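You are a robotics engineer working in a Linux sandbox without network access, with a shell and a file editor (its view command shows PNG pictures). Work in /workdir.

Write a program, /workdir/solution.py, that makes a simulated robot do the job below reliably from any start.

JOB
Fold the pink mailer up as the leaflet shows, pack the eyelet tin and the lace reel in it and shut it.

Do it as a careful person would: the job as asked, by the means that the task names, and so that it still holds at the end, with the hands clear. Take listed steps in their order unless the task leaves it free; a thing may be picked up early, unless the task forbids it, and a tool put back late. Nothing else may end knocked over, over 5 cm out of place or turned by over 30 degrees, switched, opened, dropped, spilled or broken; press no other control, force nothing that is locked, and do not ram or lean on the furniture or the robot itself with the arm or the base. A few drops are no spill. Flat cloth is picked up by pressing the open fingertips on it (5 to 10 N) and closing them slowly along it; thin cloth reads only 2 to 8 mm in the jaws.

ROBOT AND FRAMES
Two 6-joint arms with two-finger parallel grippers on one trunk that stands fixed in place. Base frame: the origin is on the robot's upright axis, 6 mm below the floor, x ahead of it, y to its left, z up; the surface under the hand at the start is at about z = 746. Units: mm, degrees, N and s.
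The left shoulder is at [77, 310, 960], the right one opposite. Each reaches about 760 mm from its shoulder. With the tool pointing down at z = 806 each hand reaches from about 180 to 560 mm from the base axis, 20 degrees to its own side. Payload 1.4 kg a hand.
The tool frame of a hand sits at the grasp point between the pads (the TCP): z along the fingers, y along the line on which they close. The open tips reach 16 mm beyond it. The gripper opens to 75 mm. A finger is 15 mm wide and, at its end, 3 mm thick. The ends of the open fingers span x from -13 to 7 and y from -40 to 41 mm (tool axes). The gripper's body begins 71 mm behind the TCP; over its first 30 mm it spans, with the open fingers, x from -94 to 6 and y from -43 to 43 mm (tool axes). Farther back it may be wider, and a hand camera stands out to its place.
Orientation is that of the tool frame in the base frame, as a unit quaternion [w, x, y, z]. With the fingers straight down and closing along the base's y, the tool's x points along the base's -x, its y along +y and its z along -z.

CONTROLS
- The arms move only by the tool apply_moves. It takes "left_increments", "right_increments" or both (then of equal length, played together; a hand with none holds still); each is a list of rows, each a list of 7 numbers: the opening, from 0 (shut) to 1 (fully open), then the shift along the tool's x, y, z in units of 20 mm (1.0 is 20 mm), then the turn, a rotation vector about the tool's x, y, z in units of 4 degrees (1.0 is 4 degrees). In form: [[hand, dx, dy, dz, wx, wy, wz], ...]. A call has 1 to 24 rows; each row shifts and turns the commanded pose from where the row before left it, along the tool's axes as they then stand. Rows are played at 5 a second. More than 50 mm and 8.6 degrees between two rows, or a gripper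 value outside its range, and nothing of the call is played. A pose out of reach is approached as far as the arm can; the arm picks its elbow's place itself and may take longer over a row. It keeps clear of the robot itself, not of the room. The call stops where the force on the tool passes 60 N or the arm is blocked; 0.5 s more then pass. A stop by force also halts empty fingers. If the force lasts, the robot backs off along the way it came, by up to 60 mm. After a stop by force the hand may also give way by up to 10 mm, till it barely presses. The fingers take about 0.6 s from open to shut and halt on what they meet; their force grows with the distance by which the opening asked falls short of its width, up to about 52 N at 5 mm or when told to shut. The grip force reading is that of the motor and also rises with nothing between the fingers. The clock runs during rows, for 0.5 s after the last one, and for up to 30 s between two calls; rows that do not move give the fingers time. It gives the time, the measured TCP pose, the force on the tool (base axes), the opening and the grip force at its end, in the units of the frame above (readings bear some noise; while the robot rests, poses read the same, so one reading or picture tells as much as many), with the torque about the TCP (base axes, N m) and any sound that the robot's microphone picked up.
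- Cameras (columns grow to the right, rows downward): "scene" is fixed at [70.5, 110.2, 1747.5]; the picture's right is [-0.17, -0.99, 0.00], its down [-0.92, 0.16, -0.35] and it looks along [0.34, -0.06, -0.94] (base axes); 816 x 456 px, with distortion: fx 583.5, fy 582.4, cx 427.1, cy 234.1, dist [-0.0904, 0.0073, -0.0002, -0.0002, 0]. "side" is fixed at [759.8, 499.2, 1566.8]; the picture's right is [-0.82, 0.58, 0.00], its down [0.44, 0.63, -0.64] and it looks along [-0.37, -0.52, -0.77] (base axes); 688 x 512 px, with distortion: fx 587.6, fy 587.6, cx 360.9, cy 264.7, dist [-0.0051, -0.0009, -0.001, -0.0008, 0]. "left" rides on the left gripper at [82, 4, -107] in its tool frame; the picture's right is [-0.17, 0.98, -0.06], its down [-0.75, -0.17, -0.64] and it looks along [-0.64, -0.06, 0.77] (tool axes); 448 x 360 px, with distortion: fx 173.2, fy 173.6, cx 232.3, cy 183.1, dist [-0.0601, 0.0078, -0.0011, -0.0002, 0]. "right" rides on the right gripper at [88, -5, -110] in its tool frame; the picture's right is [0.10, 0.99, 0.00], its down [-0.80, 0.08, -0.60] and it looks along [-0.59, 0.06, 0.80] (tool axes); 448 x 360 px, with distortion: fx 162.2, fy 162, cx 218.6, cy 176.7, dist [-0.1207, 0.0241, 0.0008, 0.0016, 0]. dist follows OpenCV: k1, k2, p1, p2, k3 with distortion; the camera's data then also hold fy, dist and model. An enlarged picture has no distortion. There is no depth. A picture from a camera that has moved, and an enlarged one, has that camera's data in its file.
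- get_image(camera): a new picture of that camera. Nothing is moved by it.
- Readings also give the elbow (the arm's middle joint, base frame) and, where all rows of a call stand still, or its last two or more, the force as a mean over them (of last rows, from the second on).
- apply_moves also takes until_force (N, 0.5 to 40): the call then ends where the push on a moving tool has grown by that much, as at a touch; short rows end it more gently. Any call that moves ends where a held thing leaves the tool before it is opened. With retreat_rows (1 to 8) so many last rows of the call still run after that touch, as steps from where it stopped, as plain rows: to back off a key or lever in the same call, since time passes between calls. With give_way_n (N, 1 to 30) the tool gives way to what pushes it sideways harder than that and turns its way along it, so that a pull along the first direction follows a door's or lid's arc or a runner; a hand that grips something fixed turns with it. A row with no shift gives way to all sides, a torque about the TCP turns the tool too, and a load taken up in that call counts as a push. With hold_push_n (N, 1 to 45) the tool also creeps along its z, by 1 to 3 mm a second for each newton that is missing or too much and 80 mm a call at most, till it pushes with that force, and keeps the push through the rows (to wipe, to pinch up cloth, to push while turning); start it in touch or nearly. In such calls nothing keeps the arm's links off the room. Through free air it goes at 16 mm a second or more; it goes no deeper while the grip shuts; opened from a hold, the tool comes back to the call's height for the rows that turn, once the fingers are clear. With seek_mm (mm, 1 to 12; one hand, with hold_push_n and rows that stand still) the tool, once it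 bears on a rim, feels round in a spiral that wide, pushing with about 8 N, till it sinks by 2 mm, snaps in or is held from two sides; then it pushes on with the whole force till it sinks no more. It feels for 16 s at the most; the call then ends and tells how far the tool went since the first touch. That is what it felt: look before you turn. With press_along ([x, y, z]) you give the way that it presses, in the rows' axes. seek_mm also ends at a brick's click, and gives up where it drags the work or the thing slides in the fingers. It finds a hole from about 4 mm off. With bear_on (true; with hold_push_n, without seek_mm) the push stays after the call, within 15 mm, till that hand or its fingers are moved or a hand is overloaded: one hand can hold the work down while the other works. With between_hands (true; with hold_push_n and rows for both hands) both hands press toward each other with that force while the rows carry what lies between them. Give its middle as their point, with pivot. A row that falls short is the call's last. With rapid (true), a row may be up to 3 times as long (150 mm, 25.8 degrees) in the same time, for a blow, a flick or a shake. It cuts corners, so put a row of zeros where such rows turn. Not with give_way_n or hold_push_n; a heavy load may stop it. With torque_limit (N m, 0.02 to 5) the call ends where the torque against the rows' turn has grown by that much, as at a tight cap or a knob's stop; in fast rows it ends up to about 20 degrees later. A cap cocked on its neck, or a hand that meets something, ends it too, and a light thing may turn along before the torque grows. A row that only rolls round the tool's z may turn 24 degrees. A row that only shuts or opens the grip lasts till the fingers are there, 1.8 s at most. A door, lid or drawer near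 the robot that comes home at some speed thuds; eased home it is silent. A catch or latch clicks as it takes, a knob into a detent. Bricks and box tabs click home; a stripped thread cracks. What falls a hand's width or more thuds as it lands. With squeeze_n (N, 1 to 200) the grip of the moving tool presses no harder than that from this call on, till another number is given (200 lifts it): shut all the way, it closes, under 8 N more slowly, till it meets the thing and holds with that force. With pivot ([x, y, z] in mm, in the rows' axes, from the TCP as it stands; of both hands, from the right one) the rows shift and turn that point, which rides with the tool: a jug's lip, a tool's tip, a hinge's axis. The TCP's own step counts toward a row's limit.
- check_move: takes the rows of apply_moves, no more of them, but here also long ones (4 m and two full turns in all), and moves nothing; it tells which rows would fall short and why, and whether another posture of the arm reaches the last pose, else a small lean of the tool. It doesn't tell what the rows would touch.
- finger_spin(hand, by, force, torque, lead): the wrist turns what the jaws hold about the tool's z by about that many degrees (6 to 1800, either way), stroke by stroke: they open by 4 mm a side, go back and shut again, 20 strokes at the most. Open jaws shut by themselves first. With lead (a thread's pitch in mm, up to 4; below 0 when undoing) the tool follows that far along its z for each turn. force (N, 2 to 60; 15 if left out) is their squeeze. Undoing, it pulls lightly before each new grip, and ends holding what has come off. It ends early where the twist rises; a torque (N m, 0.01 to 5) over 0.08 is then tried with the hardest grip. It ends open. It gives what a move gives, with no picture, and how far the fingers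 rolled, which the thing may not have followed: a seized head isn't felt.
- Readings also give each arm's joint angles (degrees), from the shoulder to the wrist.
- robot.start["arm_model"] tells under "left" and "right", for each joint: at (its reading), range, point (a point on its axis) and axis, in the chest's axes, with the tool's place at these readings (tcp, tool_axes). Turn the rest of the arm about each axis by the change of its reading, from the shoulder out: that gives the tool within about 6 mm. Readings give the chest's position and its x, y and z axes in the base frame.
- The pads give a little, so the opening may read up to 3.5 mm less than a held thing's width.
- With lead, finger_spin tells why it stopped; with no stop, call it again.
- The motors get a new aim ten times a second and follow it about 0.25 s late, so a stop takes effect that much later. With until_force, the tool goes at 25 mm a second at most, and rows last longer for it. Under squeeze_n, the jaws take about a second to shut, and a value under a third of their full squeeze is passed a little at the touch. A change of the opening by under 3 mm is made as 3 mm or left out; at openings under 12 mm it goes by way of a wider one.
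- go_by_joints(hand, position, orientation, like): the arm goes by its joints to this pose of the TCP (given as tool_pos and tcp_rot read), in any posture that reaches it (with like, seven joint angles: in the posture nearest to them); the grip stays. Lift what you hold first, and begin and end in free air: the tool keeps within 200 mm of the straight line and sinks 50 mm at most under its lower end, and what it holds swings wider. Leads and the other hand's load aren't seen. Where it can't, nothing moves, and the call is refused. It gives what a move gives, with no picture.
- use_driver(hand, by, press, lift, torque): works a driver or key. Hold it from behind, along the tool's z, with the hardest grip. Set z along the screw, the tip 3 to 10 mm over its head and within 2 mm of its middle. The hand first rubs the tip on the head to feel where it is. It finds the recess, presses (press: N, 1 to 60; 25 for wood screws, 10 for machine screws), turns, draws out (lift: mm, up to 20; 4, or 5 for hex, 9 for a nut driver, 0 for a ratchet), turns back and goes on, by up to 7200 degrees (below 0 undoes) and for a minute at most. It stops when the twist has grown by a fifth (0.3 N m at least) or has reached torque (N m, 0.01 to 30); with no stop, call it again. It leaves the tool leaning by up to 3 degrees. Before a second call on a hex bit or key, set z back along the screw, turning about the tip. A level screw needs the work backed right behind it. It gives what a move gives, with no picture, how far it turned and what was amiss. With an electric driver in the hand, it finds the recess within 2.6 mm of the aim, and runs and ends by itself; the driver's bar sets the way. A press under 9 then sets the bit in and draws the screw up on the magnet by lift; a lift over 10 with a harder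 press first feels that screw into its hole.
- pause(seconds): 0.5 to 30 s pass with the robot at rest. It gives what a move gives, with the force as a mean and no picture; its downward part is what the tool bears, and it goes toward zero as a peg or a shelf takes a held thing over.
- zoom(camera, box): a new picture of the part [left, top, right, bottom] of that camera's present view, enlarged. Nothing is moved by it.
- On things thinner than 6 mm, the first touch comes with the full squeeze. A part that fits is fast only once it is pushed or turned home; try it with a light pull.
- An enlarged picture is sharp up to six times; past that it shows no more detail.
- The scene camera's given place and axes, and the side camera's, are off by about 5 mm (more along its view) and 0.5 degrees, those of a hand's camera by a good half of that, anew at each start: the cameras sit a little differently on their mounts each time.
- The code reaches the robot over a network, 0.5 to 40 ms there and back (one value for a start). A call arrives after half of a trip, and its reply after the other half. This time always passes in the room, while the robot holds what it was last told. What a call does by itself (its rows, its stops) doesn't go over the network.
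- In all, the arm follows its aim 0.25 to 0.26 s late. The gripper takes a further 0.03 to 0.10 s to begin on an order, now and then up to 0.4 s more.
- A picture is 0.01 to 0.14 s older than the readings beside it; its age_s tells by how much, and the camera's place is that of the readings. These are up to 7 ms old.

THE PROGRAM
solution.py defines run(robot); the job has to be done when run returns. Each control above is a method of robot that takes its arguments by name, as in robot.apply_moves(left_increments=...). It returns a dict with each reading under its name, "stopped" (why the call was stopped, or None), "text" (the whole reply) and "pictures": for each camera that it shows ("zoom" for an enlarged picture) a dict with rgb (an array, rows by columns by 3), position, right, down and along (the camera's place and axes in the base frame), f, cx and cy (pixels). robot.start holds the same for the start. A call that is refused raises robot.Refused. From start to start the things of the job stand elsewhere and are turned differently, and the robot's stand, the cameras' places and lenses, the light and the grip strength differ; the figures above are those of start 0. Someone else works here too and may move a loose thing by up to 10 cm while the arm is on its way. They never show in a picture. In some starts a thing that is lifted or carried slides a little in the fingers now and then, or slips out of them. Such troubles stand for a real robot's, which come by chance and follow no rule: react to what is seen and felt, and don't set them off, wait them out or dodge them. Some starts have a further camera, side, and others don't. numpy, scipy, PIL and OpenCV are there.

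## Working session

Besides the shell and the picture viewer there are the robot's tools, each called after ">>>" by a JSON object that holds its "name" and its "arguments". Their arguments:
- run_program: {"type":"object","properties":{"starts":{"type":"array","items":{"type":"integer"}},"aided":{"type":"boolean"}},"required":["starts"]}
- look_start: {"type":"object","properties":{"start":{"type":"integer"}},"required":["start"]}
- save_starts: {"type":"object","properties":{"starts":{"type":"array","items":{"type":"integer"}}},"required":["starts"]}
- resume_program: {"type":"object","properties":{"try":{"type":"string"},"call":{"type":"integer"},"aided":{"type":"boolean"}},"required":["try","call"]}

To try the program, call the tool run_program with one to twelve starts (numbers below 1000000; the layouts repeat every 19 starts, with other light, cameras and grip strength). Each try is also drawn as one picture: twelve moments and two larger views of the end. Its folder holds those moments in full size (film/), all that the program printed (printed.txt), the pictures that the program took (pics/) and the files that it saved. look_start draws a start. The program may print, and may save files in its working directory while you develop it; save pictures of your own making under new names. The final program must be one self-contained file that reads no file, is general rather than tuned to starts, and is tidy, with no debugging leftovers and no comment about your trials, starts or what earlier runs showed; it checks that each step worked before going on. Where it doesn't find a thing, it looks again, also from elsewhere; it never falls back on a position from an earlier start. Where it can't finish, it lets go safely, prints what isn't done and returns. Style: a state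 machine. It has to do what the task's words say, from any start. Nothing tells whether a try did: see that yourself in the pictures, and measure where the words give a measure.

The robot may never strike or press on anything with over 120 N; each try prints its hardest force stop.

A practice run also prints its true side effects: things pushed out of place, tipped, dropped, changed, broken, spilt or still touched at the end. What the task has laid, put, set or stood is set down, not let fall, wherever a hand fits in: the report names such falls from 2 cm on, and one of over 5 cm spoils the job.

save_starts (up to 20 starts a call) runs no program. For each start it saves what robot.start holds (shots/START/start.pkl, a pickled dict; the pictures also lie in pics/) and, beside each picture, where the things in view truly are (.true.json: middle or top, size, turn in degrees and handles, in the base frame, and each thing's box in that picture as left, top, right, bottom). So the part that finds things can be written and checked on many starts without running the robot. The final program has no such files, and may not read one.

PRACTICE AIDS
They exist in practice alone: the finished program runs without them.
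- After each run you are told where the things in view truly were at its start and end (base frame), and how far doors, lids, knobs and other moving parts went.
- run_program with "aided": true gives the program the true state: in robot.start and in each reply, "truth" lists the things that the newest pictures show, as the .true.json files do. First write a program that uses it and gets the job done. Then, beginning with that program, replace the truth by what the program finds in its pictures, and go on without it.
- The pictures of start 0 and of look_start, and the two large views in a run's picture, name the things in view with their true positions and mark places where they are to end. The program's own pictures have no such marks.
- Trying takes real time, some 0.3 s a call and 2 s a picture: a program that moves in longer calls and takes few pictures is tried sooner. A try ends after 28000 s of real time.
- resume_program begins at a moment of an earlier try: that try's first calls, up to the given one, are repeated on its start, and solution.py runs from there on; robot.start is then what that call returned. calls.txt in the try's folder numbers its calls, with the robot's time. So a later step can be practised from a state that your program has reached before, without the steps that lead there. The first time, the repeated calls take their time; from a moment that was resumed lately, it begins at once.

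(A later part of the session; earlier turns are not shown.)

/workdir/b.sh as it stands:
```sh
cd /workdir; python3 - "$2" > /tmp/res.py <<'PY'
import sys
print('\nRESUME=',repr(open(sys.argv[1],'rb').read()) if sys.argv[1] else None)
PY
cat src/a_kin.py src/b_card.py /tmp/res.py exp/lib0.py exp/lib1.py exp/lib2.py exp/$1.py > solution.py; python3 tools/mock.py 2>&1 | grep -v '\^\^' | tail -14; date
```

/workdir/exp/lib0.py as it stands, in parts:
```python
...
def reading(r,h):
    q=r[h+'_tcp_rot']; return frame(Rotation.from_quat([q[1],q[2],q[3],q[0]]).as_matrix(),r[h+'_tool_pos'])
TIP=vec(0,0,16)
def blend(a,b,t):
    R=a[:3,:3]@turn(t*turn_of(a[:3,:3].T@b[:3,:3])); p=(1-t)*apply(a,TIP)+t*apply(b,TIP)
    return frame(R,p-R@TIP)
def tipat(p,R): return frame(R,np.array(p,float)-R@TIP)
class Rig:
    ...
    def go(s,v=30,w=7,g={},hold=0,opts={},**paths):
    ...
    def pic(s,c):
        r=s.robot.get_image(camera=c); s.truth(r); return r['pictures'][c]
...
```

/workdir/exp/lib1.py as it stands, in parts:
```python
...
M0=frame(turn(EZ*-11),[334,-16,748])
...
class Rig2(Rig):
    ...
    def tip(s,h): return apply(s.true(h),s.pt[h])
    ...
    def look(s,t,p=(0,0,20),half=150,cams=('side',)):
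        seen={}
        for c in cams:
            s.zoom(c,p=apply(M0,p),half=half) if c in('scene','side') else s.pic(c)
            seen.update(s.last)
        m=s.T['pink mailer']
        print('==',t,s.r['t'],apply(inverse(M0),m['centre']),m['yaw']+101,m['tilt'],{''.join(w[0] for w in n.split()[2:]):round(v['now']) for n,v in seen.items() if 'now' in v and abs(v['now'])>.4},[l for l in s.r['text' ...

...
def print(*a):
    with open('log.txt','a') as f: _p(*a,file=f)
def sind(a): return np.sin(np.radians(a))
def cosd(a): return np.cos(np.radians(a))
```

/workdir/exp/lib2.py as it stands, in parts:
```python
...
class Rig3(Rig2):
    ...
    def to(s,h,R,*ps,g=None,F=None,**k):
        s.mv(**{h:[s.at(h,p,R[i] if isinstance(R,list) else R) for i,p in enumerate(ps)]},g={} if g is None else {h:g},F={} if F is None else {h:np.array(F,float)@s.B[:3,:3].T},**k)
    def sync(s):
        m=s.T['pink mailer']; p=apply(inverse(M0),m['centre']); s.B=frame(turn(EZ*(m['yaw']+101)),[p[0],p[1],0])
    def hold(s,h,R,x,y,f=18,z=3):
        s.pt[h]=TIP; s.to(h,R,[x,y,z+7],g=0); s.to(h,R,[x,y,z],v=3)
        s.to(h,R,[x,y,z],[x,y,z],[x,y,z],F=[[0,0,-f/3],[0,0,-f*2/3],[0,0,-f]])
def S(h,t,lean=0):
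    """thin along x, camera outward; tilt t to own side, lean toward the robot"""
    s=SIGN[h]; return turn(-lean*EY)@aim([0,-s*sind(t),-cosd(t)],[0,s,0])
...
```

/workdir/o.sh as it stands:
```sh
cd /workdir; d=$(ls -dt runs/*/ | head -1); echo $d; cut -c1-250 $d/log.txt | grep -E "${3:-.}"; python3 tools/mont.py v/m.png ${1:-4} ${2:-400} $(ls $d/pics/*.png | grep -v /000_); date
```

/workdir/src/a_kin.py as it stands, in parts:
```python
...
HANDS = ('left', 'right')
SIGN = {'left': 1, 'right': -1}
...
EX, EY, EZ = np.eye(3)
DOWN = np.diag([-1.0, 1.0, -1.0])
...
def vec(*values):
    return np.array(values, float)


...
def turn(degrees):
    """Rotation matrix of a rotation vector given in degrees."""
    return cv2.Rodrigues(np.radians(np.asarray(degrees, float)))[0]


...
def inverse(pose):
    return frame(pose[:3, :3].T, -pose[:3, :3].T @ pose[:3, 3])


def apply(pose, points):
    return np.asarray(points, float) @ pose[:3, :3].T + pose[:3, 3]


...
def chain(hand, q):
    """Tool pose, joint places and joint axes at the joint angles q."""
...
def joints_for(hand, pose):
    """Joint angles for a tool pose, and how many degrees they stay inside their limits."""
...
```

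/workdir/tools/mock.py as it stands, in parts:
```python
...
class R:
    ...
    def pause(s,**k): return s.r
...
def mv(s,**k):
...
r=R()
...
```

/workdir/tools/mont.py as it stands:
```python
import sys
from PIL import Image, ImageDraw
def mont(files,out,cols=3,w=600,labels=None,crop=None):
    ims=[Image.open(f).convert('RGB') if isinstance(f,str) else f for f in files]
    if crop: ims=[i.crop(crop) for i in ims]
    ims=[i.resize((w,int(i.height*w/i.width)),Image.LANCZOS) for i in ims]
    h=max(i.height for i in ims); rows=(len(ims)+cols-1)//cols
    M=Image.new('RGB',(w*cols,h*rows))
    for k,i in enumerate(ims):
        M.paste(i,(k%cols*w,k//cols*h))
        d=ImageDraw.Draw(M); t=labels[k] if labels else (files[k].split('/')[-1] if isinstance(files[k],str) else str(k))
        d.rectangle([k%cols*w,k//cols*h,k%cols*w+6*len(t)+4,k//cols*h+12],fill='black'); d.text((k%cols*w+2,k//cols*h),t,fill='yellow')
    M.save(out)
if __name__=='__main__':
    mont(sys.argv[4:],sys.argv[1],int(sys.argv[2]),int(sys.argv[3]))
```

```bash
cd /workdir && sh o.sh 6 280
```

```text
runs/016_start0/
== start 10.7 [ 1.2 -0.8  0. ] 0.0 0 {} 
down r goal [ 167. -128.   -1.] tip [ 163.2 -131.1   -0.4] F [-2.4 -2.8  5.4] w 0.0
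push r goal [ 167. -122.   -1.] tip [ 165.  -117.4    1. ] F [ -6.1 -10.5   2.8] w 0.0
up r goal [ 167.  -112.5   29.1] tip [159.4 -88.9  23.3] F [-1.4 -0.4 -2.6] w 0.0
== lift 17.3 [2.  0.4 0. ] 0.0 0 {'rlw': 3} 
== rel 18.3 [2.  0.4 0. ] 0.0 0 {'rlw': 3} 
== held 25.6 [-52.1  16.4   0. ] -3.0 0 {'rlw': 3, 'lfe': 0, 'tf': 0} 
MARK wing 19
under r goal [ 167. -114.    2.] tip [ 169.3 -120.1   -0.4] F [-1.  -3.2  1.5] w 0.0
== under 30.1 [-52.1  16.4   0. ] -3.0 0 {'rlw': 2, 'lfe': 0, 'tf': 0} 
raise r goal [116.9 -58.   61.5] tip [115.7 -59.7  60.5] F [ 1.9  0.1 -2.9] w 0.0
== raise 34.5 [-51.9  15.4   0. ] -2.0 0 {'rlw': 4, 'lfe': 0} 
raise r goal [ 40.8 -60.   52.9] tip [ 27.4 -63.8  48.9] F [ 1.9  0.3 -3.7] w 0.0
== raise 38.1 [-51.9  15.4   0. ] -2.0 0 {'lfe': 0} 
MARK raised 26
== held 45.3 [-67.9  19.4   0. ] -1.0 0 {'rlw': 4, 'lfe': 0} 
TEXT ["right hand out of reach, approached as far as the arm can: row 10 (row 10: the arm would meet the robot's body; short by 4.0 mm and 0.0 degrees)"]
fold r goal [ -5. -50.   3.] tip [ 12. -58.  42.] F [ 1.7 -1.2  2.7] w 0.0
== fold 48.0 [-67.9  19.4   0. ] -1.0 0 {'lfe': 0} 
== rel 51.2 [-67.9  19.4   0. ] -1.0 0 {'rlw': 4, 'lfe': 0} 
fold r goal [ -5. -50.   3.] tip [  8.5 -60.9  40. ] F [-0.9 -0.9  2.7] w 0.0
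== fold 56.4 [-67.9  19.4   0. ] -1.0 0 {'lfe': 0} 
== rel 75.2 [-67.9  19.4   0. ] -1.0 0 {'rlw': 4, 'lfe': 0} 
fold r goal [ -5. -50.   3.] tip [  7.7 -61.2  39.6] F [-0.  -2.5  2. ] w 0.0
== fold 80.4 [-67.9  19.4   0. ] -1.0 0 {'lfe': 0} 
== rel 114.2 [-67.9  19.4   0. ] -1.0 0 {'rlw': 4, 'lfe': 0} 
MARK back 51
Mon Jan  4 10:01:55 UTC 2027
```

View /workdir/v/m.png

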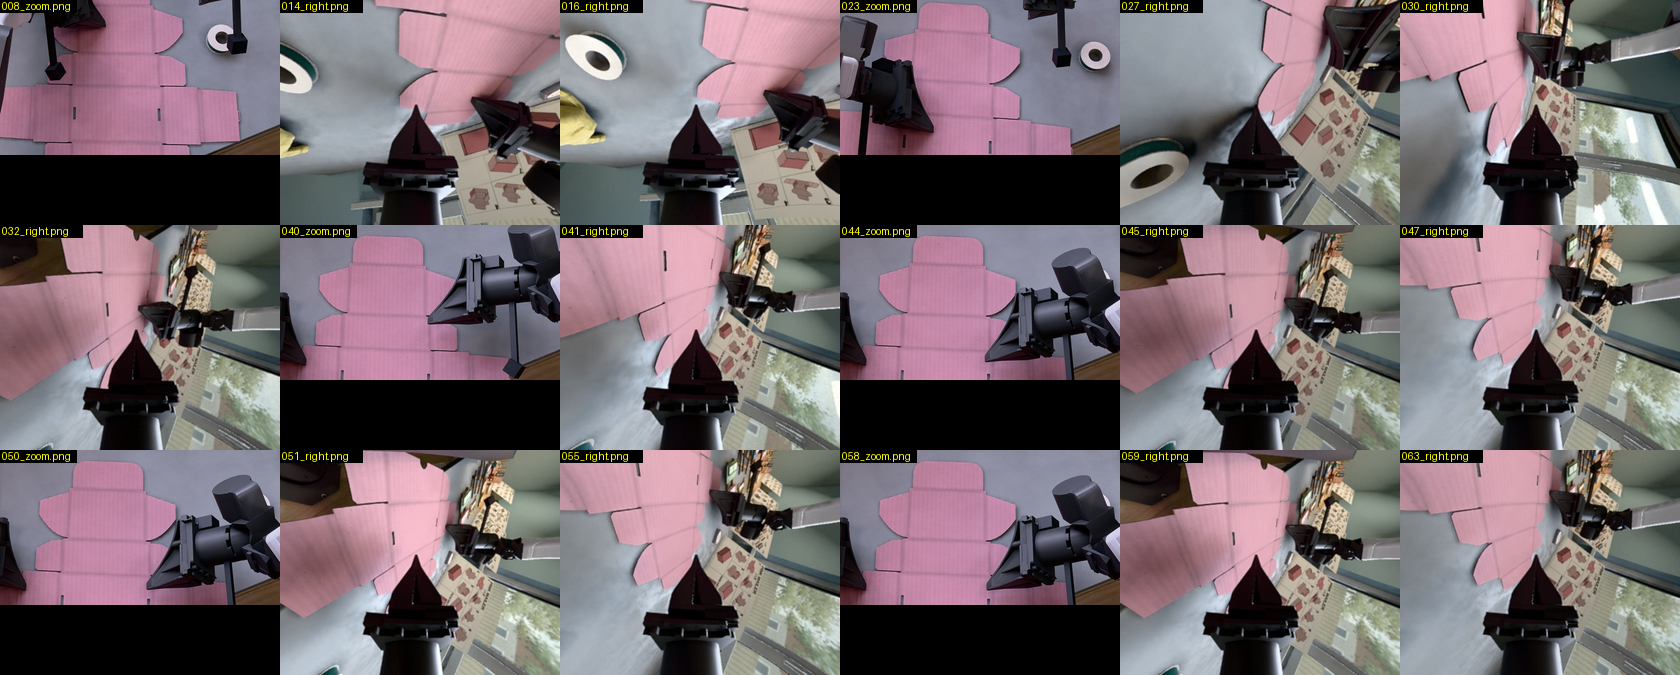

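```bash
cd /workdir && cat >> exp/lib2.py <<'EOF'
def _rel(s,h,up=25,f=18):
    T=inverse(s.B)@s.goal[h]; p=apply(T,s.pt[h]); R=T[:3,:3]
    s.to(h,R,p,p,p,p+[0,0,4],p+[0,0,10],p+[0,0,up],F=[[0,0,-f*.6],[0,0,-f*.3],[0,0,0]])
Rig3.release=_rel
EOF
cat > exp/e9.py <<'EOF'
def run(robot):
    G=Rig3(robot); l,r='left','right'
    RL=T(l,15,45); RR=T(r,0,8)
    G.mv(left=[tipat([167,30,100],RL)],right=[tipat([167,-132,100],RR)],g=dict(left=0,right=0))
    G.hold(l,RL,167,30); G.look('s',cams=('scene',)); G.sync()
    x=167
    def ang():
        G.pic(r); return G.last.get('pink mailer right lid wing',{}).get('now')
    for op,tilt,f,dn in [(0,8,8,1),(0,-8,8,1),(1,10,8,1),(1,0,8,1),(1,0,4,1),(1,-8,6,1),(1,20,6,1),(1,10,8,6),(1,25,8,6),(0,0,8,6),(0,15,8,6),(1,35,12,12)]:
        RR=T(r,0,tilt); G.pt[r]=vec(0,-37.5 if op else 3,16)
        if op and tilt<5: G.pt[r]=vec(0,3,16); RR=T(r,0,tilt); op=0
        G.to(r,RR,[x,-128,20],[x,-128,5],g=op); G.to(r,RR,[x,-124,-1],[x,-123,-1],v=2,F=[[0,0,-1],[0,0,-dn]])
        G.to(r,RR,[x,-119.5,-1],[x,-119.5,-1],v=2,F=[[0,1,-dn],[0,f,-dn-1]]); t=G.tip(r); a0=ang()
        G.to(r,RR,[x,-118.5,9],v=12,F=[0,f,0]); o=[]
        for w in (0,1,2,4):
            if w: G.r=G.robot.pause(seconds=w)
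            o.append((ang(),round(float(G.tip(r)[2]),1)))
        print(op,tilt,f,dn,'push',t,a0,'up',G.tip(r),o)
        G.to(r,RR,[x,-119,12],[x,-130,14])
    G.release(l); G.look('e',cams=('scene',))
EOF
sh b.sh e9
```

```text
mock ok 66
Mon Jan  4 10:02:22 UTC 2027
```

>>> {"name": "run_program", "arguments": {"starts": [0], "aided": true}}

```text
start 0: the program ran to its end; ended at 192 s after 164 calls; force stops 0; side effects: mailer lid is still touched; picture: runs/017_start0/film.png
truly, at the start (base frame, mm): pink mailer middle [334.0, -16.0, 748.0], turned -101.0 degrees; eyelet tin middle [511.0, 215.0, 754.0], turned -42.0 degrees; pink mailer inside top [338.0, -17.0, 749.0], turned -101.0 degrees; lace reel middle [435.0, -224.0, 755.0], turned 5.0 degrees; spacer strip middle [227.0, 436.0, 759.0], turned 12.0 degrees; board rest middle [239.0, 494.0, 752.0], turned -6.0 degrees; spacer strip middle [240.0, 534.0, 759.0], turned -12.0 degrees; spacer strip middle [237.0, 389.0, 759.0], turned 12.0 degrees; pink mailer right inner wall middle [301.0, -189.0, 748.0], turned to -0.0 degrees (shut 90.0, open 0.0); pink mailer right wall top middle [307.0, -157.0, 748.0], turned to -0.0 degrees (shut 90.0, open 0.0); spacer strip middle [178.0, 485.0, 755.0], turned -26.0 degrees; pink mailer right back ear middle [393.0, -126.0, 748.0], turned to 0.0 degrees (shut 90.0, open 0.0); pink mailer right outer wall middle [314.0, -124.0, 748.0], turned to -0.0 degrees (shut 90.0, open 0.0); book back board middle [359.0, 513.0, 769.0], turned -78.0 degrees; spacer strip middle [197.0, 577.0, 756.0], turned 12.0 degrees; pink mailer right lid wing middle [472.0, -134.0, 748.0], turned to 0.0 degrees (shut 90.0, open 0.0)
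truly, at the end (base frame, mm): pink mailer middle [334.0, -16.0, 764.0], turned -101.0 degrees; eyelet tin middle [511.0, 215.0, 754.0], turned -42.0 degrees; pink mailer inside top [338.0, -17.0, 766.0], turned -101.0 degrees; lace reel middle [435.0, -224.0, 755.0], turned 5.0 degrees; pink mailer right lid wing middle [471.0, -134.0, 767.0], turned to 0.6 degrees (shut 90.0, open 0.0); pink mailer lid middle [489.0, -46.0, 768.0], turned to -1.8 degrees (shut 90.0, open 0.0); pink mailer left lid wing middle [506.0, 41.0, 769.0], turned to 0.1 degrees (shut 90.0, open 0.0); pink mailer tuck flap middle [561.0, -61.0, 768.0], turned to 0.2 degrees (shut 90.0, open 0.0); pink mailer right back ear middle [392.0, -125.0, 766.0], turned to 0.0 degrees (shut 90.0, open 0.0); pink mailer back wall middle [413.0, -31.0, 767.0], turned to 0.0 degrees (shut 90.0, open 0.0); pink mailer left back ear middle [430.0, 63.0, 768.0], turned to 0.1 degrees (shut 90.0, open 0.0); pink mailer right outer wall middle [313.0, -123.0, 763.0], turned to 0.0 degrees (shut 90.0, open 0.0); pink mailer right wall top middle [307.0, -156.0, 763.0], turned to -0.0 degrees (shut 90.0, open 0.0); pink mailer left outer wall middle [356.0, 91.0, 765.0], turned to 0.0 degrees (shut 90.0, open 0.0); pink mailer right inner wall middle [300.0, -188.0, 763.0], turned to -0.0 degrees (shut 90.0, open 0.0); pink mailer left wall top middle [362.0, 124.0, 766.0], turned to -0.0 degrees (shut 90.0, open 0.0)
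truly, parts that move: pink mailer right inner wall turns from 90 (shut) to 0 (open) degrees: -0 at the start, -0 to -0 on the way, -0 at the end; pink mailer right wall top turns from 90 (shut) to 0 (open) degrees: -0 at the start, -0 to -0 on the way, -0 at the end; pink mailer right back ear turns from 90 (shut) to 0 (open) degrees: 0 at the start, 0 to 0 on the way, 0 at the end; pink mailer right outer wall turns from 90 (shut) to 0 (open) degrees: -0 at the start, -0 to -0 on the way, 0 at the end; pink mailer right lid wing turns from 90 (shut) to 0 (open) degrees: 0 at the start, 0 to 8 on the way, 0.6 at the end; pink mailer left lid wing turns from 90 (shut) to 0 (open) degrees: 0 at the start, 0 to 0.1 on the way, 0.1 at the end; pink mailer left back ear turns from 90 (shut) to 0 (open) degrees: 0 at the start, 0 to 0.1 on the way, 0.1 at the end; pink mailer lid turns from 90 (shut) to 0 (open) degrees: -0 at the start, -1.8 to -0 on the way, -1.8 at the end
```

```bash
cd /workdir && sh o.sh 6 280
```

```text
runs/017_start0/
== s 10.4 [-0.  0.  0.] 0.0 0 {} 
0 8 8 1 push [ 166.5 -114.5   -0.3] -0.0 up [ 166.7 -114.3    3.4] [(3.3, 3.5), (3.3, 3.4), (3.3, 3.4), (3.3, 3.4)]
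0 -8 8 1 push [ 168.1 -114.5   -1.8] 0.4 up [ 168.3 -114.3    2.7] [(4.8, 2.7), (4.8, 2.6), (4.8, 2.6), (4.8, 2.7)]
1 10 8 1 push [ 166.2 -114.7   -0.8] 0.4 up [ 166.7 -114.4    3.9] [(2.0, 1.6), (4.9, 3.9), (4.9, 3.9), (4.9, 3.9)]
0 0 8 1 push [ 167.4 -113.8   -1.5] -0.0 up [ 167.8 -113.7    2.5] [(3.3, 2.6), (3.4, 2.5), (3.4, 2.5), (3.4, 2.5)]
0 0 4 1 push [ 167.9 -115.4   -1.3] 0.6 up [ 167.9 -115.2    4.7] [(6.5, 4.7), (6.6, 4.7), (6.6, 4.7), (6.6, 4.7)]
0 -8 6 1 push [ 168.3 -114.4   -1.8] 0.4 up [ 168.4 -113.6    5. ] [(7.3, 5.2), (7.3, 5.0), (7.3, 5.0), (7.3, 5.0)]
1 20 6 1 push [ 164.3 -115.1   -0.1] 0.2 up [ 164.5 -114.6    7.1] [(8.0, 7.3), (8.0, 7.1), (8.0, 7.1), (8.0, 7.1)]
1 10 8 6 push [ 167.1 -114.7   -1.9] 0.2 up [ 167.6 -114.3    1.7] [(2.0, 1.8), (2.0, 1.7), (2.0, 1.7), (2.0, 1.7)]
1 25 8 6 push [ 167.1 -114.4   -1.3] 0.4 up [ 167.5 -113.8    3.8] [(2.9, 2.8), (3.8, 3.8), (3.8, 3.8), (3.8, 3.8)]
0 0 8 6 push [ 168.8 -113.5   -2. ] 0.3 up [ 168.9 -113.2    3.4] [(4.6, 3.5), (4.6, 3.4), (4.6, 3.4), (4.6, 3.4)]
0 15 8 6 push [ 167.  -113.3   -0.8] -0.0 up [ 167.3 -112.8    4.7] [(4.4, 4.6), (4.5, 4.7), (4.5, 4.7), (4.5, 4.7)]
1 35 12 12 push [ 164.9 -121.4   -1.6] 0.7 up [ 168.2 -110.2    5.8] [(4.9, 5.6), (5.0, 5.7), (5.0, 5.7), (5.0, 5.8)]
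== e 191.5 [-0.  0. 16.] 0.0 2 {'rlw': 1, 'l': -2} 
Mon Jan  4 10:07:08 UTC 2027
```

```bash
cd /workdir; cat > exp/e10.py <<'EOF'
def run(robot):
    G=Rig3(robot); l,r='left','right'
    G.mv(left=[tipat([60,30,100],T(l,0,20))],right=[tipat([120,-200,100],T(r,0,30))],g=dict(left=0,right=0))
    def st():
        G.pic(r); m=G.T['pink mailer']; return apply(inverse(M0),m['centre']),m['yaw']+101,m['tilt']
    for name,R,g,p,fs in [('table',S(l,35),.5,(120,165),(16,)),('S35',S(l,35),.5,(0,40),(10,16,22,30)),('T45',T(l,0,45),0,(0,40),(8,12,16))]:
        for f in fs:
            z=4-3*(name=='table')
            G.to(l,R,[*p,25],[*p,12],g=g); G.to(l,R,[*p,z],v=3); o=[]
            for k in (3,f/2,f): G.to(l,R,[*p,z],F=[0,0,-k]); o.append((round(float(G.tip(l)[2]),1),G.r['left_contact_force'][2]))
            G.release(l,f=f); print(name,f,o,st())
    G.sync()
    for part,x,y0,L,op,tilt,f,roll in [('right lid wing',167,67,52.5,1,10,6,0),('right back ear',76,75,45,0,0,5,.6),('right front ear',-66,75,45,1,10,5,0)]:
        RL=S(l,35); G.pt[l]=TIP; G.to(l,RL,[x,30,25],[x,30,12],g=.4); G.to(l,RL,[x,30,4],v=3); G.to(l,RL,[x,30,4],[x,30,4],F=[[0,0,-5],[0,0,-12]])
        RR=T(r,0,tilt); G.pt[r]=vec(0,-37.5 if op else 3,16); e=-y0-L
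        if x<0: break
        G.to(r,RR,[x,e-8,20],[x,e-8,5],g=op); G.to(r,RR,[x,e-4,-1],[x,e-3,-1],v=2,F=[0,0,-1])
        G.to(r,RR,[x,e+2,-1],[x,e+2,-1],v=2,F=[[0,1,-1],[0,f,-2]],say='push')
        for a in range(10,61,5):
            G.to(r,T(r,0,tilt-roll*min(a-5,35)),[x,2-y0-L*cosd(a-4),L*sind(a)-1],v=9,F=[0,f*cosd(a)+sind(a),cosd(a)-f*sind(a)]); G.pic(r); n=G.last.get('pink mailer '+part,{}).get('now',0)
            d=G.tip(r)-[x,-y0,0]; print(a,n,'along %.1f normal %.1f'%(-d[1]*cosd(n)+d[2]*sind(n),d[1]*sind(n)+d[2]*cosd(n)),G.r['right_contact_force'])
            if n<a-20: break
        G.to(r,RR,[x,-y0-L*cosd(a),L*sind(a)],[x,e-10,60]); G.release(l,f=12); print(st(),G.last.get('pink mailer '+part,{}).get('now',0))
EOF
sh b.sh e10
```

```text
mock ok 77
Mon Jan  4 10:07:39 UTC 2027
```

>>> {"name": "run_program", "arguments": {"starts": [0], "aided": true}}

```text
start 0: the program crashed; ended at 65 s after 58 calls; force stops 0; side effects: none; picture: runs/018_start0/film.png
truly, at the start (base frame, mm): pink mailer middle [334.0, -16.0, 748.0], turned -101.0 degrees; eyelet tin middle [511.0, 215.0, 754.0], turned -42.0 degrees; pink mailer inside top [338.0, -17.0, 749.0], turned -101.0 degrees; lace reel middle [435.0, -224.0, 755.0], turned 5.0 degrees; spacer strip middle [227.0, 436.0, 759.0], turned 12.0 degrees; board rest middle [239.0, 494.0, 752.0], turned -6.0 degrees; spacer strip middle [240.0, 534.0, 759.0], turned -12.0 degrees; spacer strip middle [237.0, 389.0, 759.0], turned 12.0 degrees; pink mailer right inner wall middle [301.0, -189.0, 748.0], turned to -0.0 degrees (shut 90.0, open 0.0); pink mailer right wall top middle [307.0, -157.0, 748.0], turned to -0.0 degrees (shut 90.0, open 0.0); spacer strip middle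 [178.0, 485.0, 755.0], turned -26.0 degrees; pink mailer right back ear middle [393.0, -126.0, 748.0], turned to 0.0 degrees (shut 90.0, open 0.0); pink mailer right outer wall middle [314.0, -124.0, 748.0], turned to -0.0 degrees (shut 90.0, open 0.0); book back board middle [359.0, 513.0, 769.0], turned -78.0 degrees; spacer strip middle [197.0, 577.0, 756.0], turned 12.0 degrees; pink mailer right lid wing middle [472.0, -134.0, 748.0], turned to 0.0 degrees (shut 90.0, open 0.0)
truly, at the end (base frame, mm): pink mailer middle [338.0, -25.0, 748.0], turned -101.0 degrees; eyelet tin middle [511.0, 215.0, 754.0], turned -42.0 degrees; pink mailer inside top [342.0, -25.0, 749.0], turned -101.0 degrees; lace reel middle [435.0, -224.0, 755.0], turned 5.0 degrees; pink mailer left outer wall middle [359.0, 83.0, 748.0], turned to 0.0 degrees (shut 90.0, open 0.0); pink mailer left front ear middle [280.0, 85.0, 748.0], turned to 0.0 degrees (shut 90.0, open 0.0); pink mailer left wall top middle [365.0, 116.0, 748.0], turned to -0.0 degrees (shut 90.0, open 0.0); pink mailer left back ear middle [433.0, 55.0, 748.0], turned to 0.0 degrees (shut 90.0, open 0.0); pink mailer front wall middle [261.0, -10.0, 748.0], turned to 0.0 degrees (shut 90.0, open 0.0); pink mailer back wall middle [417.0, -40.0, 748.0], turned to -0.0 degrees (shut 90.0, open 0.0); pink mailer left inner wall middle [372.0, 148.0, 748.0], turned to -0.0 degrees (shut 90.0, open 0.0); pink mailer right back ear middle [397.0, -134.0, 748.0], turned to 0.0 degrees (shut 90.0, open 0.0); pink mailer right inner wall middle [305.0, -197.0, 748.0], turned to -0.0 degrees (shut 90.0, open 0.0); pink mailer right lid wing middle [476.0, -142.0, 748.0], turned to 0.0 degrees (shut 90.0, open 0.0); pink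 mailer right wall top middle [311.0, -165.0, 748.0], turned to 0.0 degrees (shut 90.0, open 0.0); pink mailer left lid wing middle [510.0, 33.0, 748.0], turned to 0.0 degrees (shut 90.0, open 0.0)
truly, parts that move: pink mailer right inner wall turns from 90 (shut) to 0 (open) degrees: -0 at the start, -0 to -0 on the way, -0 at the end; pink mailer right wall top turns from 90 (shut) to 0 (open) degrees: -0 at the start, -0 to -0 on the way, 0 at the end; pink mailer right back ear turns from 90 (shut) to 0 (open) degrees: 0 at the start, 0 to 0 on the way, 0 at the end; pink mailer right outer wall turns from 90 (shut) to 0 (open) degrees: -0 at the start, -0 to -0 on the way, 0 at the end; pink mailer right lid wing turns from 90 (shut) to 0 (open) degrees: 0 at the start, 0 to 0 on the way, 0 at the end; pink mailer left back ear turns from 90 (shut) to 0 (open) degrees: 0 at the start, 0 to 0 on the way, 0 at the end; pink mailer back wall turns from 90 (shut) to 0 (open) degrees: -0 at the start, -0 to -0 on the way, -0 at the end; pink mailer left outer wall turns from 90 (shut) to 0 (open) degrees: -0 at the start, -0 to -0 on the way, 0 at the end
Traceback (most recent call last):
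  File "solution.py", line 293, in run
    RL=S(l,35); G.pt[l]=TIP; G.to(l,RL,[x,30,25],[x,30,12],g=.4); G.to(l,RL,[x,30,4],v=3); G.to(l,RL,[x,30,4],[x,30,4],F=[[0,0,-5],[0,0,-12]])
                             ~~~~^^^^^^^^^^^^^^^^^^^^^^^^^^^^^^^
  File "solution.py", line 264, in to
    s.mv(**{h:[s.at(h,p,R[i] if isinstance(R,list) else R) for i,p in enumerate(ps)]},g={} if g is None else {h:g},F={} if F is None else {h:np.array(F,float)@s.B[:3,:3].T},**k)
    ~~~~^^^^^^^^^^^^^^^^^^^^^^^^^^^^^^^^^^^^^^^^^^^^^^^^^^^^^^^^^^^^^^^^^^^^^^^^^^^^^^^^^^^^^^^^^^^^^^^^^^^^^^^^^^^^^^^^^^^^^^^^^^^^^^^^^^^^^^^^^^^^^^^^^^^^^^^^^^^^^^^^^^^^^^^^^
  File "solution.py", line 222, in mv
    if m<0: raise Exception(f'LIMIT {h} {q} {apply(b,TIP)}')
            ^^^^^^^^^^^^^^^^^^^^^^^^^^^^^^^^^^^^^^^^^^^^^^^^
Exception: LIMIT left [ 29.5  74.2  32.8  61.5  56.4 -68.7] [172.6  21.9  25. ]
```

```bash
cd /workdir && sh o.sh 6 280
```

```text
runs/018_start0/
table 16 [(0.9, 7.3), (0.5, 10.9), (-0.3, 18.3)] (array([-0.,  0.,  0.]), 0.0, 0)
S35 10 [(4.1, 5.5), (3.6, 9.2), (3.1, 14.2)] (array([ 1.2, -0.8,  0. ]), 0.0, 0)
S35 16 [(4.1, 6.0), (3.5, 10.2), (2.6, 18.6)] (array([ 2.5, -2.6,  0. ]), 0.0, 0)
S35 22 [(4.3, 4.2), (3.2, 14.8), (0.9, 25.7)] (array([ 3.7, -3.4,  0. ]), 0.0, 0)
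S35 30 [(4.1, 7.3), (2.6, 17.5), (-3.9, 31.5)] (array([ 6.2, -5.9,  0. ]), 0.0, 0)
T45 8 [(1.4, 5.2), (1.4, 4.8), (-0.0, 8.3)] (array([ 6.4, -6.9,  0. ]), 0.0, 0)
T45 12 [(1.3, 4.8), (0.3, 7.1), (-0.8, 12.4)] (array([ 5.5, -7.1,  0. ]), 0.0, 0)
T45 16 [(1.6, 4.1), (-0.1, 8.7), (-1.1, 17.5)] (array([ 5.6, -8.1,  0. ]), 0.0, 0)
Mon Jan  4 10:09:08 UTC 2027
```

```bash
cd /workdir && python3 - <<'EOF'
s=open('exp/e10.py').read()
a=s.index("    for name,R,g,p,fs"); b=s.index("    G.sync()")
s=s[:a]+s[b:]
s=s.replace("RL=S(l,35); G.pt","RL=turn(-25*EZ)@T(l,30); G.pt").replace("[0,0,-12]","[0,0,-14]").replace(",('right front ear',-66,75,45,1,10,5,0)","")
open('exp/e10.py','w').write(s)
EOF
sh b.sh e10
```

```text
WARN {'hands': -2} ['G.to(r,T(r,0,tilt-roll*min(a-5,35)),[x,2-y0-L*cosd(a-4),L*sind(a)-1],v']
WARN {'hands': -2} ['G.to(r,RR,[x,-y0-L*cosd(a),L*sind(a)],[x,e-10,60]); G.release(l,f=12);']
mock ok 26
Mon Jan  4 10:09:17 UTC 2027
```

>>> {"name": "run_program", "arguments": {"starts": [0], "aided": true}}

```text
start 0: the program ran to its end; ended at 47 s after 58 calls; force stops 0; side effects: none; picture: runs/019_start0/film.png
truly, at the start (base frame, mm): pink mailer middle [334.0, -16.0, 748.0], turned -101.0 degrees; eyelet tin middle [511.0, 215.0, 754.0], turned -42.0 degrees; pink mailer inside top [338.0, -17.0, 749.0], turned -101.0 degrees; lace reel middle [435.0, -224.0, 755.0], turned 5.0 degrees; spacer strip middle [227.0, 436.0, 759.0], turned 12.0 degrees; board rest middle [239.0, 494.0, 752.0], turned -6.0 degrees; spacer strip middle [240.0, 534.0, 759.0], turned -12.0 degrees; spacer strip middle [237.0, 389.0, 759.0], turned 12.0 degrees; pink mailer right inner wall middle [301.0, -189.0, 748.0], turned to -0.0 degrees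 (shut 90.0, open 0.0); pink mailer right wall top middle [307.0, -157.0, 748.0], turned to -0.0 degrees (shut 90.0, open 0.0); spacer strip middle [178.0, 485.0, 755.0], turned -26.0 degrees; pink mailer right back ear middle [393.0, -126.0, 748.0], turned to 0.0 degrees (shut 90.0, open 0.0); pink mailer right outer wall middle [314.0, -124.0, 748.0], turned to -0.0 degrees (shut 90.0, open 0.0); book back board middle [359.0, 513.0, 769.0], turned -78.0 degrees; spacer strip middle [197.0, 577.0, 756.0], turned 12.0 degrees; pink mailer right lid wing middle [472.0, -134.0, 748.0], turned to 0.0 degrees (shut 90.0, open 0.0)
truly, at the end (base frame, mm): pink mailer middle [339.0, -19.0, 748.0], turned -101.0 degrees; eyelet tin middle [511.0, 215.0, 754.0], turned -42.0 degrees; pink mailer inside top [343.0, -20.0, 749.0], turned -101.0 degrees; lace reel middle [451.0, -312.0, 755.0], turned -1.0 degrees; pink mailer back wall middle [417.0, -34.0, 748.0], turned to 0.0 degrees (shut 90.0, open 0.0); pink mailer right back ear middle [398.0, -126.0, 756.0], turned to 21.6 degrees (shut 90.0, open 0.0); pink mailer left back ear middle [434.0, 61.0, 748.0], turned to 0.0 degrees (shut 90.0, open 0.0); pink mailer right wall top middle [313.0, -159.0, 748.0], turned to -0.0 degrees (shut 90.0, open 0.0); pink mailer right outer wall middle [319.0, -126.0, 748.0], turned to 0.0 degrees (shut 90.0, open 0.0); pink mailer lid middle [494.0, -48.0, 748.0], turned to 0.0 degrees (shut 90.0, open 0.0); pink mailer left outer wall middle [359.0, 88.0, 748.0], turned to 0.0 degrees (shut 90.0, open 0.0); pink mailer right inner wall middle [307.0, -192.0, 748.0], turned to -0.0 degrees (shut 90.0, open 0.0); pink mailer left lid wing middle [510.0, 40.0, 748.0], turned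 to 0.0 degrees (shut 90.0, open 0.0); pink mailer right lid wing middle [477.0, -135.0, 750.0], turned to 5.5 degrees (shut 90.0, open 0.0); pink mailer left wall top middle [366.0, 122.0, 748.0], turned to -0.0 degrees (shut 90.0, open 0.0); pink mailer front wall middle [261.0, -4.0, 748.0], turned to -0.0 degrees (shut 90.0, open 0.0)
truly, parts that move: pink mailer right inner wall turns from 90 (shut) to 0 (open) degrees: -0 at the start, -0 to -0 on the way, -0 at the end; pink mailer right wall top turns from 90 (shut) to 0 (open) degrees: -0 at the start, -0 to -0 on the way, -0 at the end; pink mailer right back ear turns from 90 (shut) to 0 (open) degrees: 0 at the start, 0 to 50.8 on the way, 21.6 at the end; pink mailer right outer wall turns from 90 (shut) to 0 (open) degrees: -0 at the start, -0 to -0 on the way, 0 at the end; pink mailer right lid wing turns from 90 (shut) to 0 (open) degrees: 0 at the start, 0 to 21.2 on the way, 5.5 at the end; pink mailer left back ear turns from 90 (shut) to 0 (open) degrees: 0 at the start, 0 to 0 on the way, 0 at the end; pink mailer back wall turns from 90 (shut) to 0 (open) degrees: -0 at the start, -0 to -0 on the way, 0 at the end; pink mailer left outer wall turns from 90 (shut) to 0 (open) degrees: -0 at the start, -0 to -0 on the way, 0 at the end
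```

```bash
cd /workdir && sh o.sh 6 280
```

```text
runs/019_start0/
push r goal [ 167.  -117.5   -1. ] tip [ 168.7 -116.9   -1.1] F [ -7.5 -11.3   2. ] w 74.9
10 4.4 along 49.6 normal 0.1 [4.0, -3.1, -2.9]
15 10.1 along 49.3 normal -0.0 [-1.9, -5.5, -2.2]
20 12.2 along 49.2 normal 0.6 [6.2, -4.3, -1.7]
25 14.6 along 49.2 normal 0.5 [-1.3, -5.6, -1.9]
30 16.3 along 49.2 normal 0.5 [-0.8, -5.2, -1.9]
35 21.2 along 49.6 normal 0.4 [-0.5, -6.2, -1.5]
40 21.2 along 49.6 normal 0.3 [-1.0, -5.3, -1.8]
45 21.2 along 49.6 normal 0.3 [-1.1, -5.0, -0.8]
(array([ 2.2, -0.6,  0. ]), 0.0, 0) 5.5
push r goal [  76. -118.   -1.] tip [  78.3 -119.    -1.7] F [-2.8 -8.4  6.1] w 0.0
10 9.7 along 43.5 normal -1.2 [-5.8, -7.7, 0.9]
15 9.1 along 43.5 normal -1.4 [-7.6, -7.9, 1.7]
20 14.6 along 43.1 normal -1.4 [-6.4, -6.6, 1.0]
25 18.8 along 42.5 normal -1.3 [-5.0, -7.6, 0.9]
30 23.1 along 42.7 normal -1.0 [-4.0, -8.3, 1.3]
35 28.6 along 42.7 normal -0.8 [-8.0, -8.2, 1.6]
40 33.2 along 42.3 normal -0.8 [-6.0, -7.7, 1.4]
45 34.6 along 42.3 normal -0.7 [-3.4, -6.9, 1.5]
50 39.7 along 42.3 normal -0.4 [-4.2, -6.7, 2.2]
55 43.9 along 42.2 normal -0.3 [-2.5, -6.4, 3.2]
60 50.8 along 42.3 normal -0.1 [-4.8, -5.8, 3.1]
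(array([ 5.5, -2. ,  0. ]), 0.0, 0) 21.6
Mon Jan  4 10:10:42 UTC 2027
```

```bash
cd /workdir; cat > exp/e11.py <<'EOF'
def run(robot):
    G=Rig(robot); rng=np.random.default_rng(3); out=[]
    def rq(h): return joints_for(h,reading(G.r,h))[0]
    def cq(h): return joints_for(h,G.cmd[h])[0]
    for k in range(9):
        P={}
        for h in HANDS:
            s=SIGN[h]
            while True:
                R=turn([s*rng.uniform(-55,0),rng.uniform(-35,10),0])@turn(EZ*(rng.uniform(-100,20)*s))@DOWN
                p=tipat([rng.uniform(260,540),s*rng.uniform(90,200),rng.uniform(830,860)],R)
                if min(joints_for(h,blend(G.cmd[h],p,t))[1] for t in (.25,.5,.75,1))>9: break
            P[h]=p
        q0={h:joints_for(h,P[h])[0] for h in HANDS}; d={h:rng.choice([-1,1],6)*vec(2,2,2,3,3,3) for h in HANDS}
        for j,(a,n) in enumerate(((1,1),(-1,8),(1,2))):
            b={h:rq(h) for h in HANDS}
            if j==0: G.go(**{h:[chain(h,q0[h]+d[h]*t)[0] for t in (-1,-1,-.5,0,.5,1)] for h in HANDS},g=dict(left=0,right=0))
            else: G.go(**{h:[chain(h,q0[h]+d[h]*a*t)[0] for t in np.linspace(-1,1,n+1)[1:]] for h in HANDS},v=49,w=8.5)
            for h in HANDS: out.append((h,j,cq(h),rq(h),np.sign(a*d[h]),G.r[h+'_contact_force']))
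        G.r=robot.pause(seconds=1.5)
        for h in HANDS: out.append((h,3,cq(h),rq(h),np.sign(a*d[h]),G.r[h+'_contact_force']))
    pickle.dump(out,open('fr.pkl','wb'))
EOF
sh b.sh e11
```

```text
mock ok 27
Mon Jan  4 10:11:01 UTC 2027
```

>>> {"name": "run_program", "arguments": {"starts": [0,3,10], "aided": true}}

```text
start 0: the program ran to its end; ended at 82 s after 36 calls; force stops 0; side effects: none; picture: runs/020_start0/film.png
truly, at the start (base frame, mm): pink mailer middle [334.0, -16.0, 748.0], turned -101.0 degrees; eyelet tin middle [511.0, 215.0, 754.0], turned -42.0 degrees; pink mailer inside top [338.0, -17.0, 749.0], turned -101.0 degrees; lace reel middle [435.0, -224.0, 755.0], turned 5.0 degrees; spacer strip middle [227.0, 436.0, 759.0], turned 12.0 degrees; board rest middle [239.0, 494.0, 752.0], turned -6.0 degrees; spacer strip middle [240.0, 534.0, 759.0], turned -12.0 degrees; spacer strip middle [237.0, 389.0, 759.0], turned 12.0 degrees; pink mailer right inner wall middle [301.0, -189.0, 748.0], turned to -0.0 degrees (shut 90.0, open 0.0); pink mailer right wall top middle [307.0, -157.0, 748.0], turned to -0.0 degrees (shut 90.0, open 0.0); spacer strip middle [178.0, 485.0, 755.0], turned -26.0 degrees; pink mailer right back ear middle [393.0, -126.0, 748.0], turned to 0.0 degrees (shut 90.0, open 0.0); pink mailer right outer wall middle [314.0, -124.0, 748.0], turned to -0.0 degrees (shut 90.0, open 0.0); book back board middle [359.0, 513.0, 769.0], turned -78.0 degrees; spacer strip middle [197.0, 577.0, 756.0], turned 12.0 degrees; pink mailer right lid wing middle [472.0, -134.0, 748.0], turned to 0.0 degrees (shut 90.0, open 0.0)
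truly, at the end (base frame, mm): pink mailer middle [334.0, -16.0, 748.0], turned -101.0 degrees; eyelet tin middle [511.0, 215.0, 754.0], turned -42.0 degrees; pink mailer inside top [338.0, -17.0, 749.0], turned -101.0 degrees; lace reel middle [435.0, -224.0, 755.0], turned 5.0 degrees; pink mailer left outer wall middle [355.0, 91.0, 748.0], turned to -0.0 degrees (shut 90.0, open 0.0); pink mailer left wall top middle [361.0, 124.0, 748.0], turned to -0.0 degrees (shut 90.0, open 0.0); pink mailer left inner wall middle [368.0, 156.0, 748.0], turned to -0.0 degrees (shut 90.0, open 0.0); pink mailer left front ear middle [276.0, 93.0, 748.0], turned to -0.0 degrees (shut 90.0, open 0.0); pink mailer right back ear middle [393.0, -126.0, 748.0], turned to 0.0 degrees (shut 90.0, open 0.0); pink mailer right lid wing middle [472.0, -134.0, 748.0], turned to 0.0 degrees (shut 90.0, open 0.0); pink mailer left back ear middle [429.0, 63.0, 748.0], turned to 0.0 degrees (shut 90.0, open 0.0); pink mailer right wall top middle [307.0, -157.0, 748.0], turned to -0.0 degrees (shut 90.0, open 0.0); pink mailer right inner wall middle [301.0, -189.0, 748.0], turned to -0.0 degrees (shut 90.0, open 0.0); pink mailer right outer wall middle [314.0, -124.0, 748.0], turned to -0.0 degrees (shut 90.0, open 0.0); pink mailer front wall middle [257.0, -2.0, 748.0], turned to 0.0 degrees (shut 90.0, open 0.0); pink mailer back wall middle [413.0, -32.0, 748.0], turned to -0.0 degrees (shut 90.0, open 0.0)
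truly, parts that move: pink mailer right inner wall turns from 90 (shut) to 0 (open) degrees: -0 at the start, -0 to -0 on the way, -0 at the end; pink mailer right wall top turns from 90 (shut) to 0 (open) degrees: -0 at the start, -0 to -0 on the way, -0 at the end; pink mailer right back ear turns from 90 (shut) to 0 (open) degrees: 0 at the start, 0 to 0 on the way, 0 at the end; pink mailer right outer wall turns from 90 (shut) to 0 (open) degrees: -0 at the start, -0 to -0 on the way, -0 at the end; pink mailer right lid wing turns from 90 (shut) to 0 (open) degrees: 0 at the start, 0 to 0 on the way, 0 at the end; pink mailer right front ear turns from 90 (shut) to 0 (open) degrees: -0 at the start, -0 to -0 on the way, -0 at the end; pink mailer left wall top turns from 90 (shut) to 0 (open) degrees: -0 at the start, -0 to -0 on the way, -0 at the end; pink mailer left inner wall turns from 90 (shut) to 0 (open) degrees: -0 at the start, -0 to -0 on the way, -0 at the end

start 3: the program ran to its end; ended at 81 s after 36 calls; force stops 0; side effects: none; picture: runs/020_start3/film.png
truly, at the start (base frame, mm): pink mailer middle [363.0, -92.0, 744.0], turned -91.0 degrees; eyelet tin middle [591.0, 98.0, 752.0], turned -33.0 degrees; pink mailer inside top [367.0, -92.0, 746.0], turned -91.0 degrees; lace reel middle [594.0, -360.0, 751.0], turned -3.0 degrees; yellow baby t-shirt middle [322.0, -553.0, 764.0], its own corners (two of the hem, then the upper outer ends) [[243.0, -614.0, 745.0], [295.0, -612.0, 765.0], [392.0, -653.0, 746.0], [309.0, -454.0, 744.0]], the middle of its top edge [398.0, -603.0, 751.0], 26% lying open; board rest middle [461.0, 431.0, 748.0], turned -13.0 degrees; spacer strip middle [488.0, 361.0,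 753.0], turned -15.0 degrees; spacer strip middle [500.0, 408.0, 752.0], turned -15.0 degrees; spacer strip middle [494.0, 311.0, 751.0], turned -31.0 degrees; spacer strip middle [529.0, 481.0, 751.0], turned -8.0 degrees; spacer strip middle [525.0, 503.0, 752.0], turned -15.0 degrees; book page middle [438.0, 186.0, 757.0], turned -97.0 degrees; board rest middle [479.0, 181.0, 748.0], turned -97.0 degrees; pink mailer right inner wall middle [360.0, -268.0, 744.0], turned to -0.0 degrees (shut 90.0, open 0.0); book page middle [520.0, 176.0, 757.0], turned -97.0 degrees; book page middle [590.0, 580.0, 756.0], turned -119.0 degrees
truly, at the end (base frame, mm): pink mailer middle [363.0, -92.0, 744.0], turned -91.0 degrees; eyelet tin middle [591.0, 98.0, 752.0], turned -33.0 degrees; pink mailer inside top [367.0, -92.0, 746.0], turned -91.0 degrees; lace reel middle [594.0, -360.0, 751.0], turned -3.0 degrees; pink mailer left inner wall middle [366.0, 84.0, 744.0], turned to -0.0 degrees (shut 90.0, open 0.0); pink mailer right back ear middle [439.0, -189.0, 744.0], turned to 0.0 degrees (shut 90.0, open 0.0); pink mailer right outer wall middle [361.0, -201.0, 744.0], turned to -0.0 degrees (shut 90.0, open 0.0); pink mailer left wall top middle [365.0, 51.0, 744.0], turned to -0.0 degrees (shut 90.0, open 0.0); pink mailer right wall top middle [360.0, -235.0, 744.0], turned to -0.0 degrees (shut 90.0, open 0.0); pink mailer left outer wall middle [364.0, 17.0, 744.0], turned to -0.0 degrees (shut 90.0, open 0.0); pink mailer right inner wall middle [360.0, -268.0, 744.0], turned to -0.0 degrees (shut 90.0, open 0.0); pink mailer back wall middle [442.0, -93.0, 744.0], turned to -0.0 degrees (shut 90.0, open 0.0); pink mailer left front ear middle [286.0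, 6.0, 744.0], turned to -0.0 degrees (shut 90.0, open 0.0); book page middle [438.0, 186.0, 757.0], turned -97.0 degrees; pink mailer right front ear middle [283.0, -187.0, 744.0], turned to -0.0 degrees (shut 90.0, open 0.0); pink mailer right lid wing middle [518.0, -184.0, 744.0], turned to 0.0 degrees (shut 90.0, open 0.0)
truly, parts that move: pink mailer right inner wall turns from 90 (shut) to 0 (open) degrees: -0 at the start, -0 to -0 on the way, -0 at the end; pink mailer front wall turns from 90 (shut) to 0 (open) degrees: 0 at the start, 0 to 0 on the way, 0 at the end; pink mailer right front ear turns from 90 (shut) to 0 (open) degrees: -0 at the start, -0 to -0 on the way, -0 at the end; pink mailer left inner wall turns from 90 (shut) to 0 (open) degrees: -0 at the start, -0 to -0 on the way, -0 at the end; pink mailer left wall top turns from 90 (shut) to 0 (open) degrees: -0 at the start, -0 to -0 on the way, -0 at the end; pink mailer left outer wall turns from 90 (shut) to 0 (open) degrees: -0 at the start, -0 to -0 on the way, -0 at the end; pink mailer right outer wall turns from 90 (shut) to 0 (open) degrees: -0 at the start, -0 to -0 on the way, -0 at the end; pink mailer left back ear turns from 90 (shut) to 0 (open) degrees: 0 at the start, 0 to 0 on the way, 0 at the end

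start 10: the program ran to its end; ended at 82 s after 36 calls; force stops 0; side effects: none; picture: runs/020_start10/film.png
truly, at the start (base frame, mm): pink mailer middle [471.0, 31.0, 738.0], turned -86.0 degrees; eyelet tin middle [659.0, 292.0, 745.0], turned 55.0 degrees; pink mailer inside top [475.0, 32.0, 739.0], turned -86.0 degrees; lace reel middle [635.0, -157.0, 745.0], turned -143.0 degrees; spacer strip middle [349.0, 516.0, 748.0], turned -32.0 degrees; board rest middle [360.0, 540.0, 741.0], turned -22.0 degrees; spacer strip middle [346.0, 470.0, 748.0], turned -34.0 degrees; spacer strip middle [389.0, 612.0, 748.0], turned -14.0 degrees; spacer strip middle [423.0, 558.0, 745.0], turned -12.0 degrees; spacer strip middle [387.0, 650.0, 748.0], turned -1.0 degrees; yellow baby t-shirt middle [428.0, -422.0, 758.0], its own corners (two of the hem, then the upper outer ends) [[366.0, -499.0, 738.0], [416.0, -486.0, 758.0], [520.0, -504.0, 739.0], [393.0, -329.0, 737.0]], the middle of its top edge [514.0, -453.0, 744.0], 26% lying open; book page middle [412.0, 744.0, 750.0], turned -91.0 degrees; book page middle [385.0, 337.0, 749.0], turned -119.0 degrees; book back board middle [529.0, 551.0, 759.0], turned -91.0 degrees; book cover middle [494.0, 742.0, 751.0], turned -91.0 degrees; board rest middle [423.0, 315.0, 741.0], turned -119.0 degrees
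truly, at the end (base frame, mm): pink mailer middle [471.0, 31.0, 738.0], turned -86.0 degrees; eyelet tin middle [659.0, 292.0, 745.0], turned 55.0 degrees; pink mailer inside top [475.0, 32.0, 739.0], turned -86.0 degrees; lace reel middle [635.0, -157.0, 745.0], turned -143.0 degrees; pink mailer left front ear middle [387.0, 122.0, 738.0], turned to -0.0 degrees (shut 90.0, open 0.0); pink mailer front wall middle [392.0, 26.0, 738.0], turned to 0.0 degrees (shut 90.0, open 0.0); pink mailer right inner wall middle [483.0, -144.0, 738.0], turned to -0.0 degrees (shut 90.0, open 0.0); pink mailer right wall top middle [481.0, -111.0, 738.0], turned to -0.0 degrees (shut 90.0, open 0.0); pink mailer right front ear middle [400.0, -70.0, 738.0], turned to -0.0 degrees (shut 90.0, open 0.0); pink mailer left outer wall middle [464.0, 140.0, 738.0], turned to -0.0 degrees (shut 90.0, open 0.0); pink mailer left wall top middle [461.0, 174.0, 738.0], turned to -0.0 degrees (shut 90.0, open 0.0); pink mailer right outer wall middle [479.0, -77.0, 738.0], turned to -0.0 degrees (shut 90.0, open 0.0); pink mailer left inner wall middle [459.0, 207.0, 738.0], turned to -0.0 degrees (shut 90.0, open 0.0); pink mailer left back ear middle [542.0, 133.0, 738.0], turned to 0.0 degrees (shut 90.0, open 0.0); pink mailer right back ear middle [556.0, -59.0, 738.0], turned to 0.0 degrees (shut 90.0, open 0.0); book page middle [461.0, 293.0, 749.0], turned -119.0 degrees
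truly, parts that move: pink mailer left front ear turns from 90 (shut) to 0 (open) degrees: -0 at the start, -0 to -0 on the way, -0 at the end; pink mailer left outer wall turns from 90 (shut) to 0 (open) degrees: -0 at the start, -0 to -0 on the way, -0 at the end; pink mailer left wall top turns from 90 (shut) to 0 (open) degrees: -0 at the start, -0 to -0 on the way, -0 at the end; pink mailer front wall turns from 90 (shut) to 0 (open) degrees: 0 at the start, 0 to 0 on the way, 0 at the end; pink mailer left inner wall turns from 90 (shut) to 0 (open) degrees: -0 at the start, -0 to -0 on the way, -0 at the end; pink mailer right front ear turns from 90 (shut) to 0 (open) degrees: -0 at the start, -0 to -0 on the way, -0 at the end; pink mailer left back ear turns from 90 (shut) to 0 (open) degrees: 0 at the start, 0 to 0 on the way, 0 at the end; pink mailer back wall turns from 90 (shut) to 0 (open) degrees: -0 at the start, -0 to -0 on the way, -0 at the end
```

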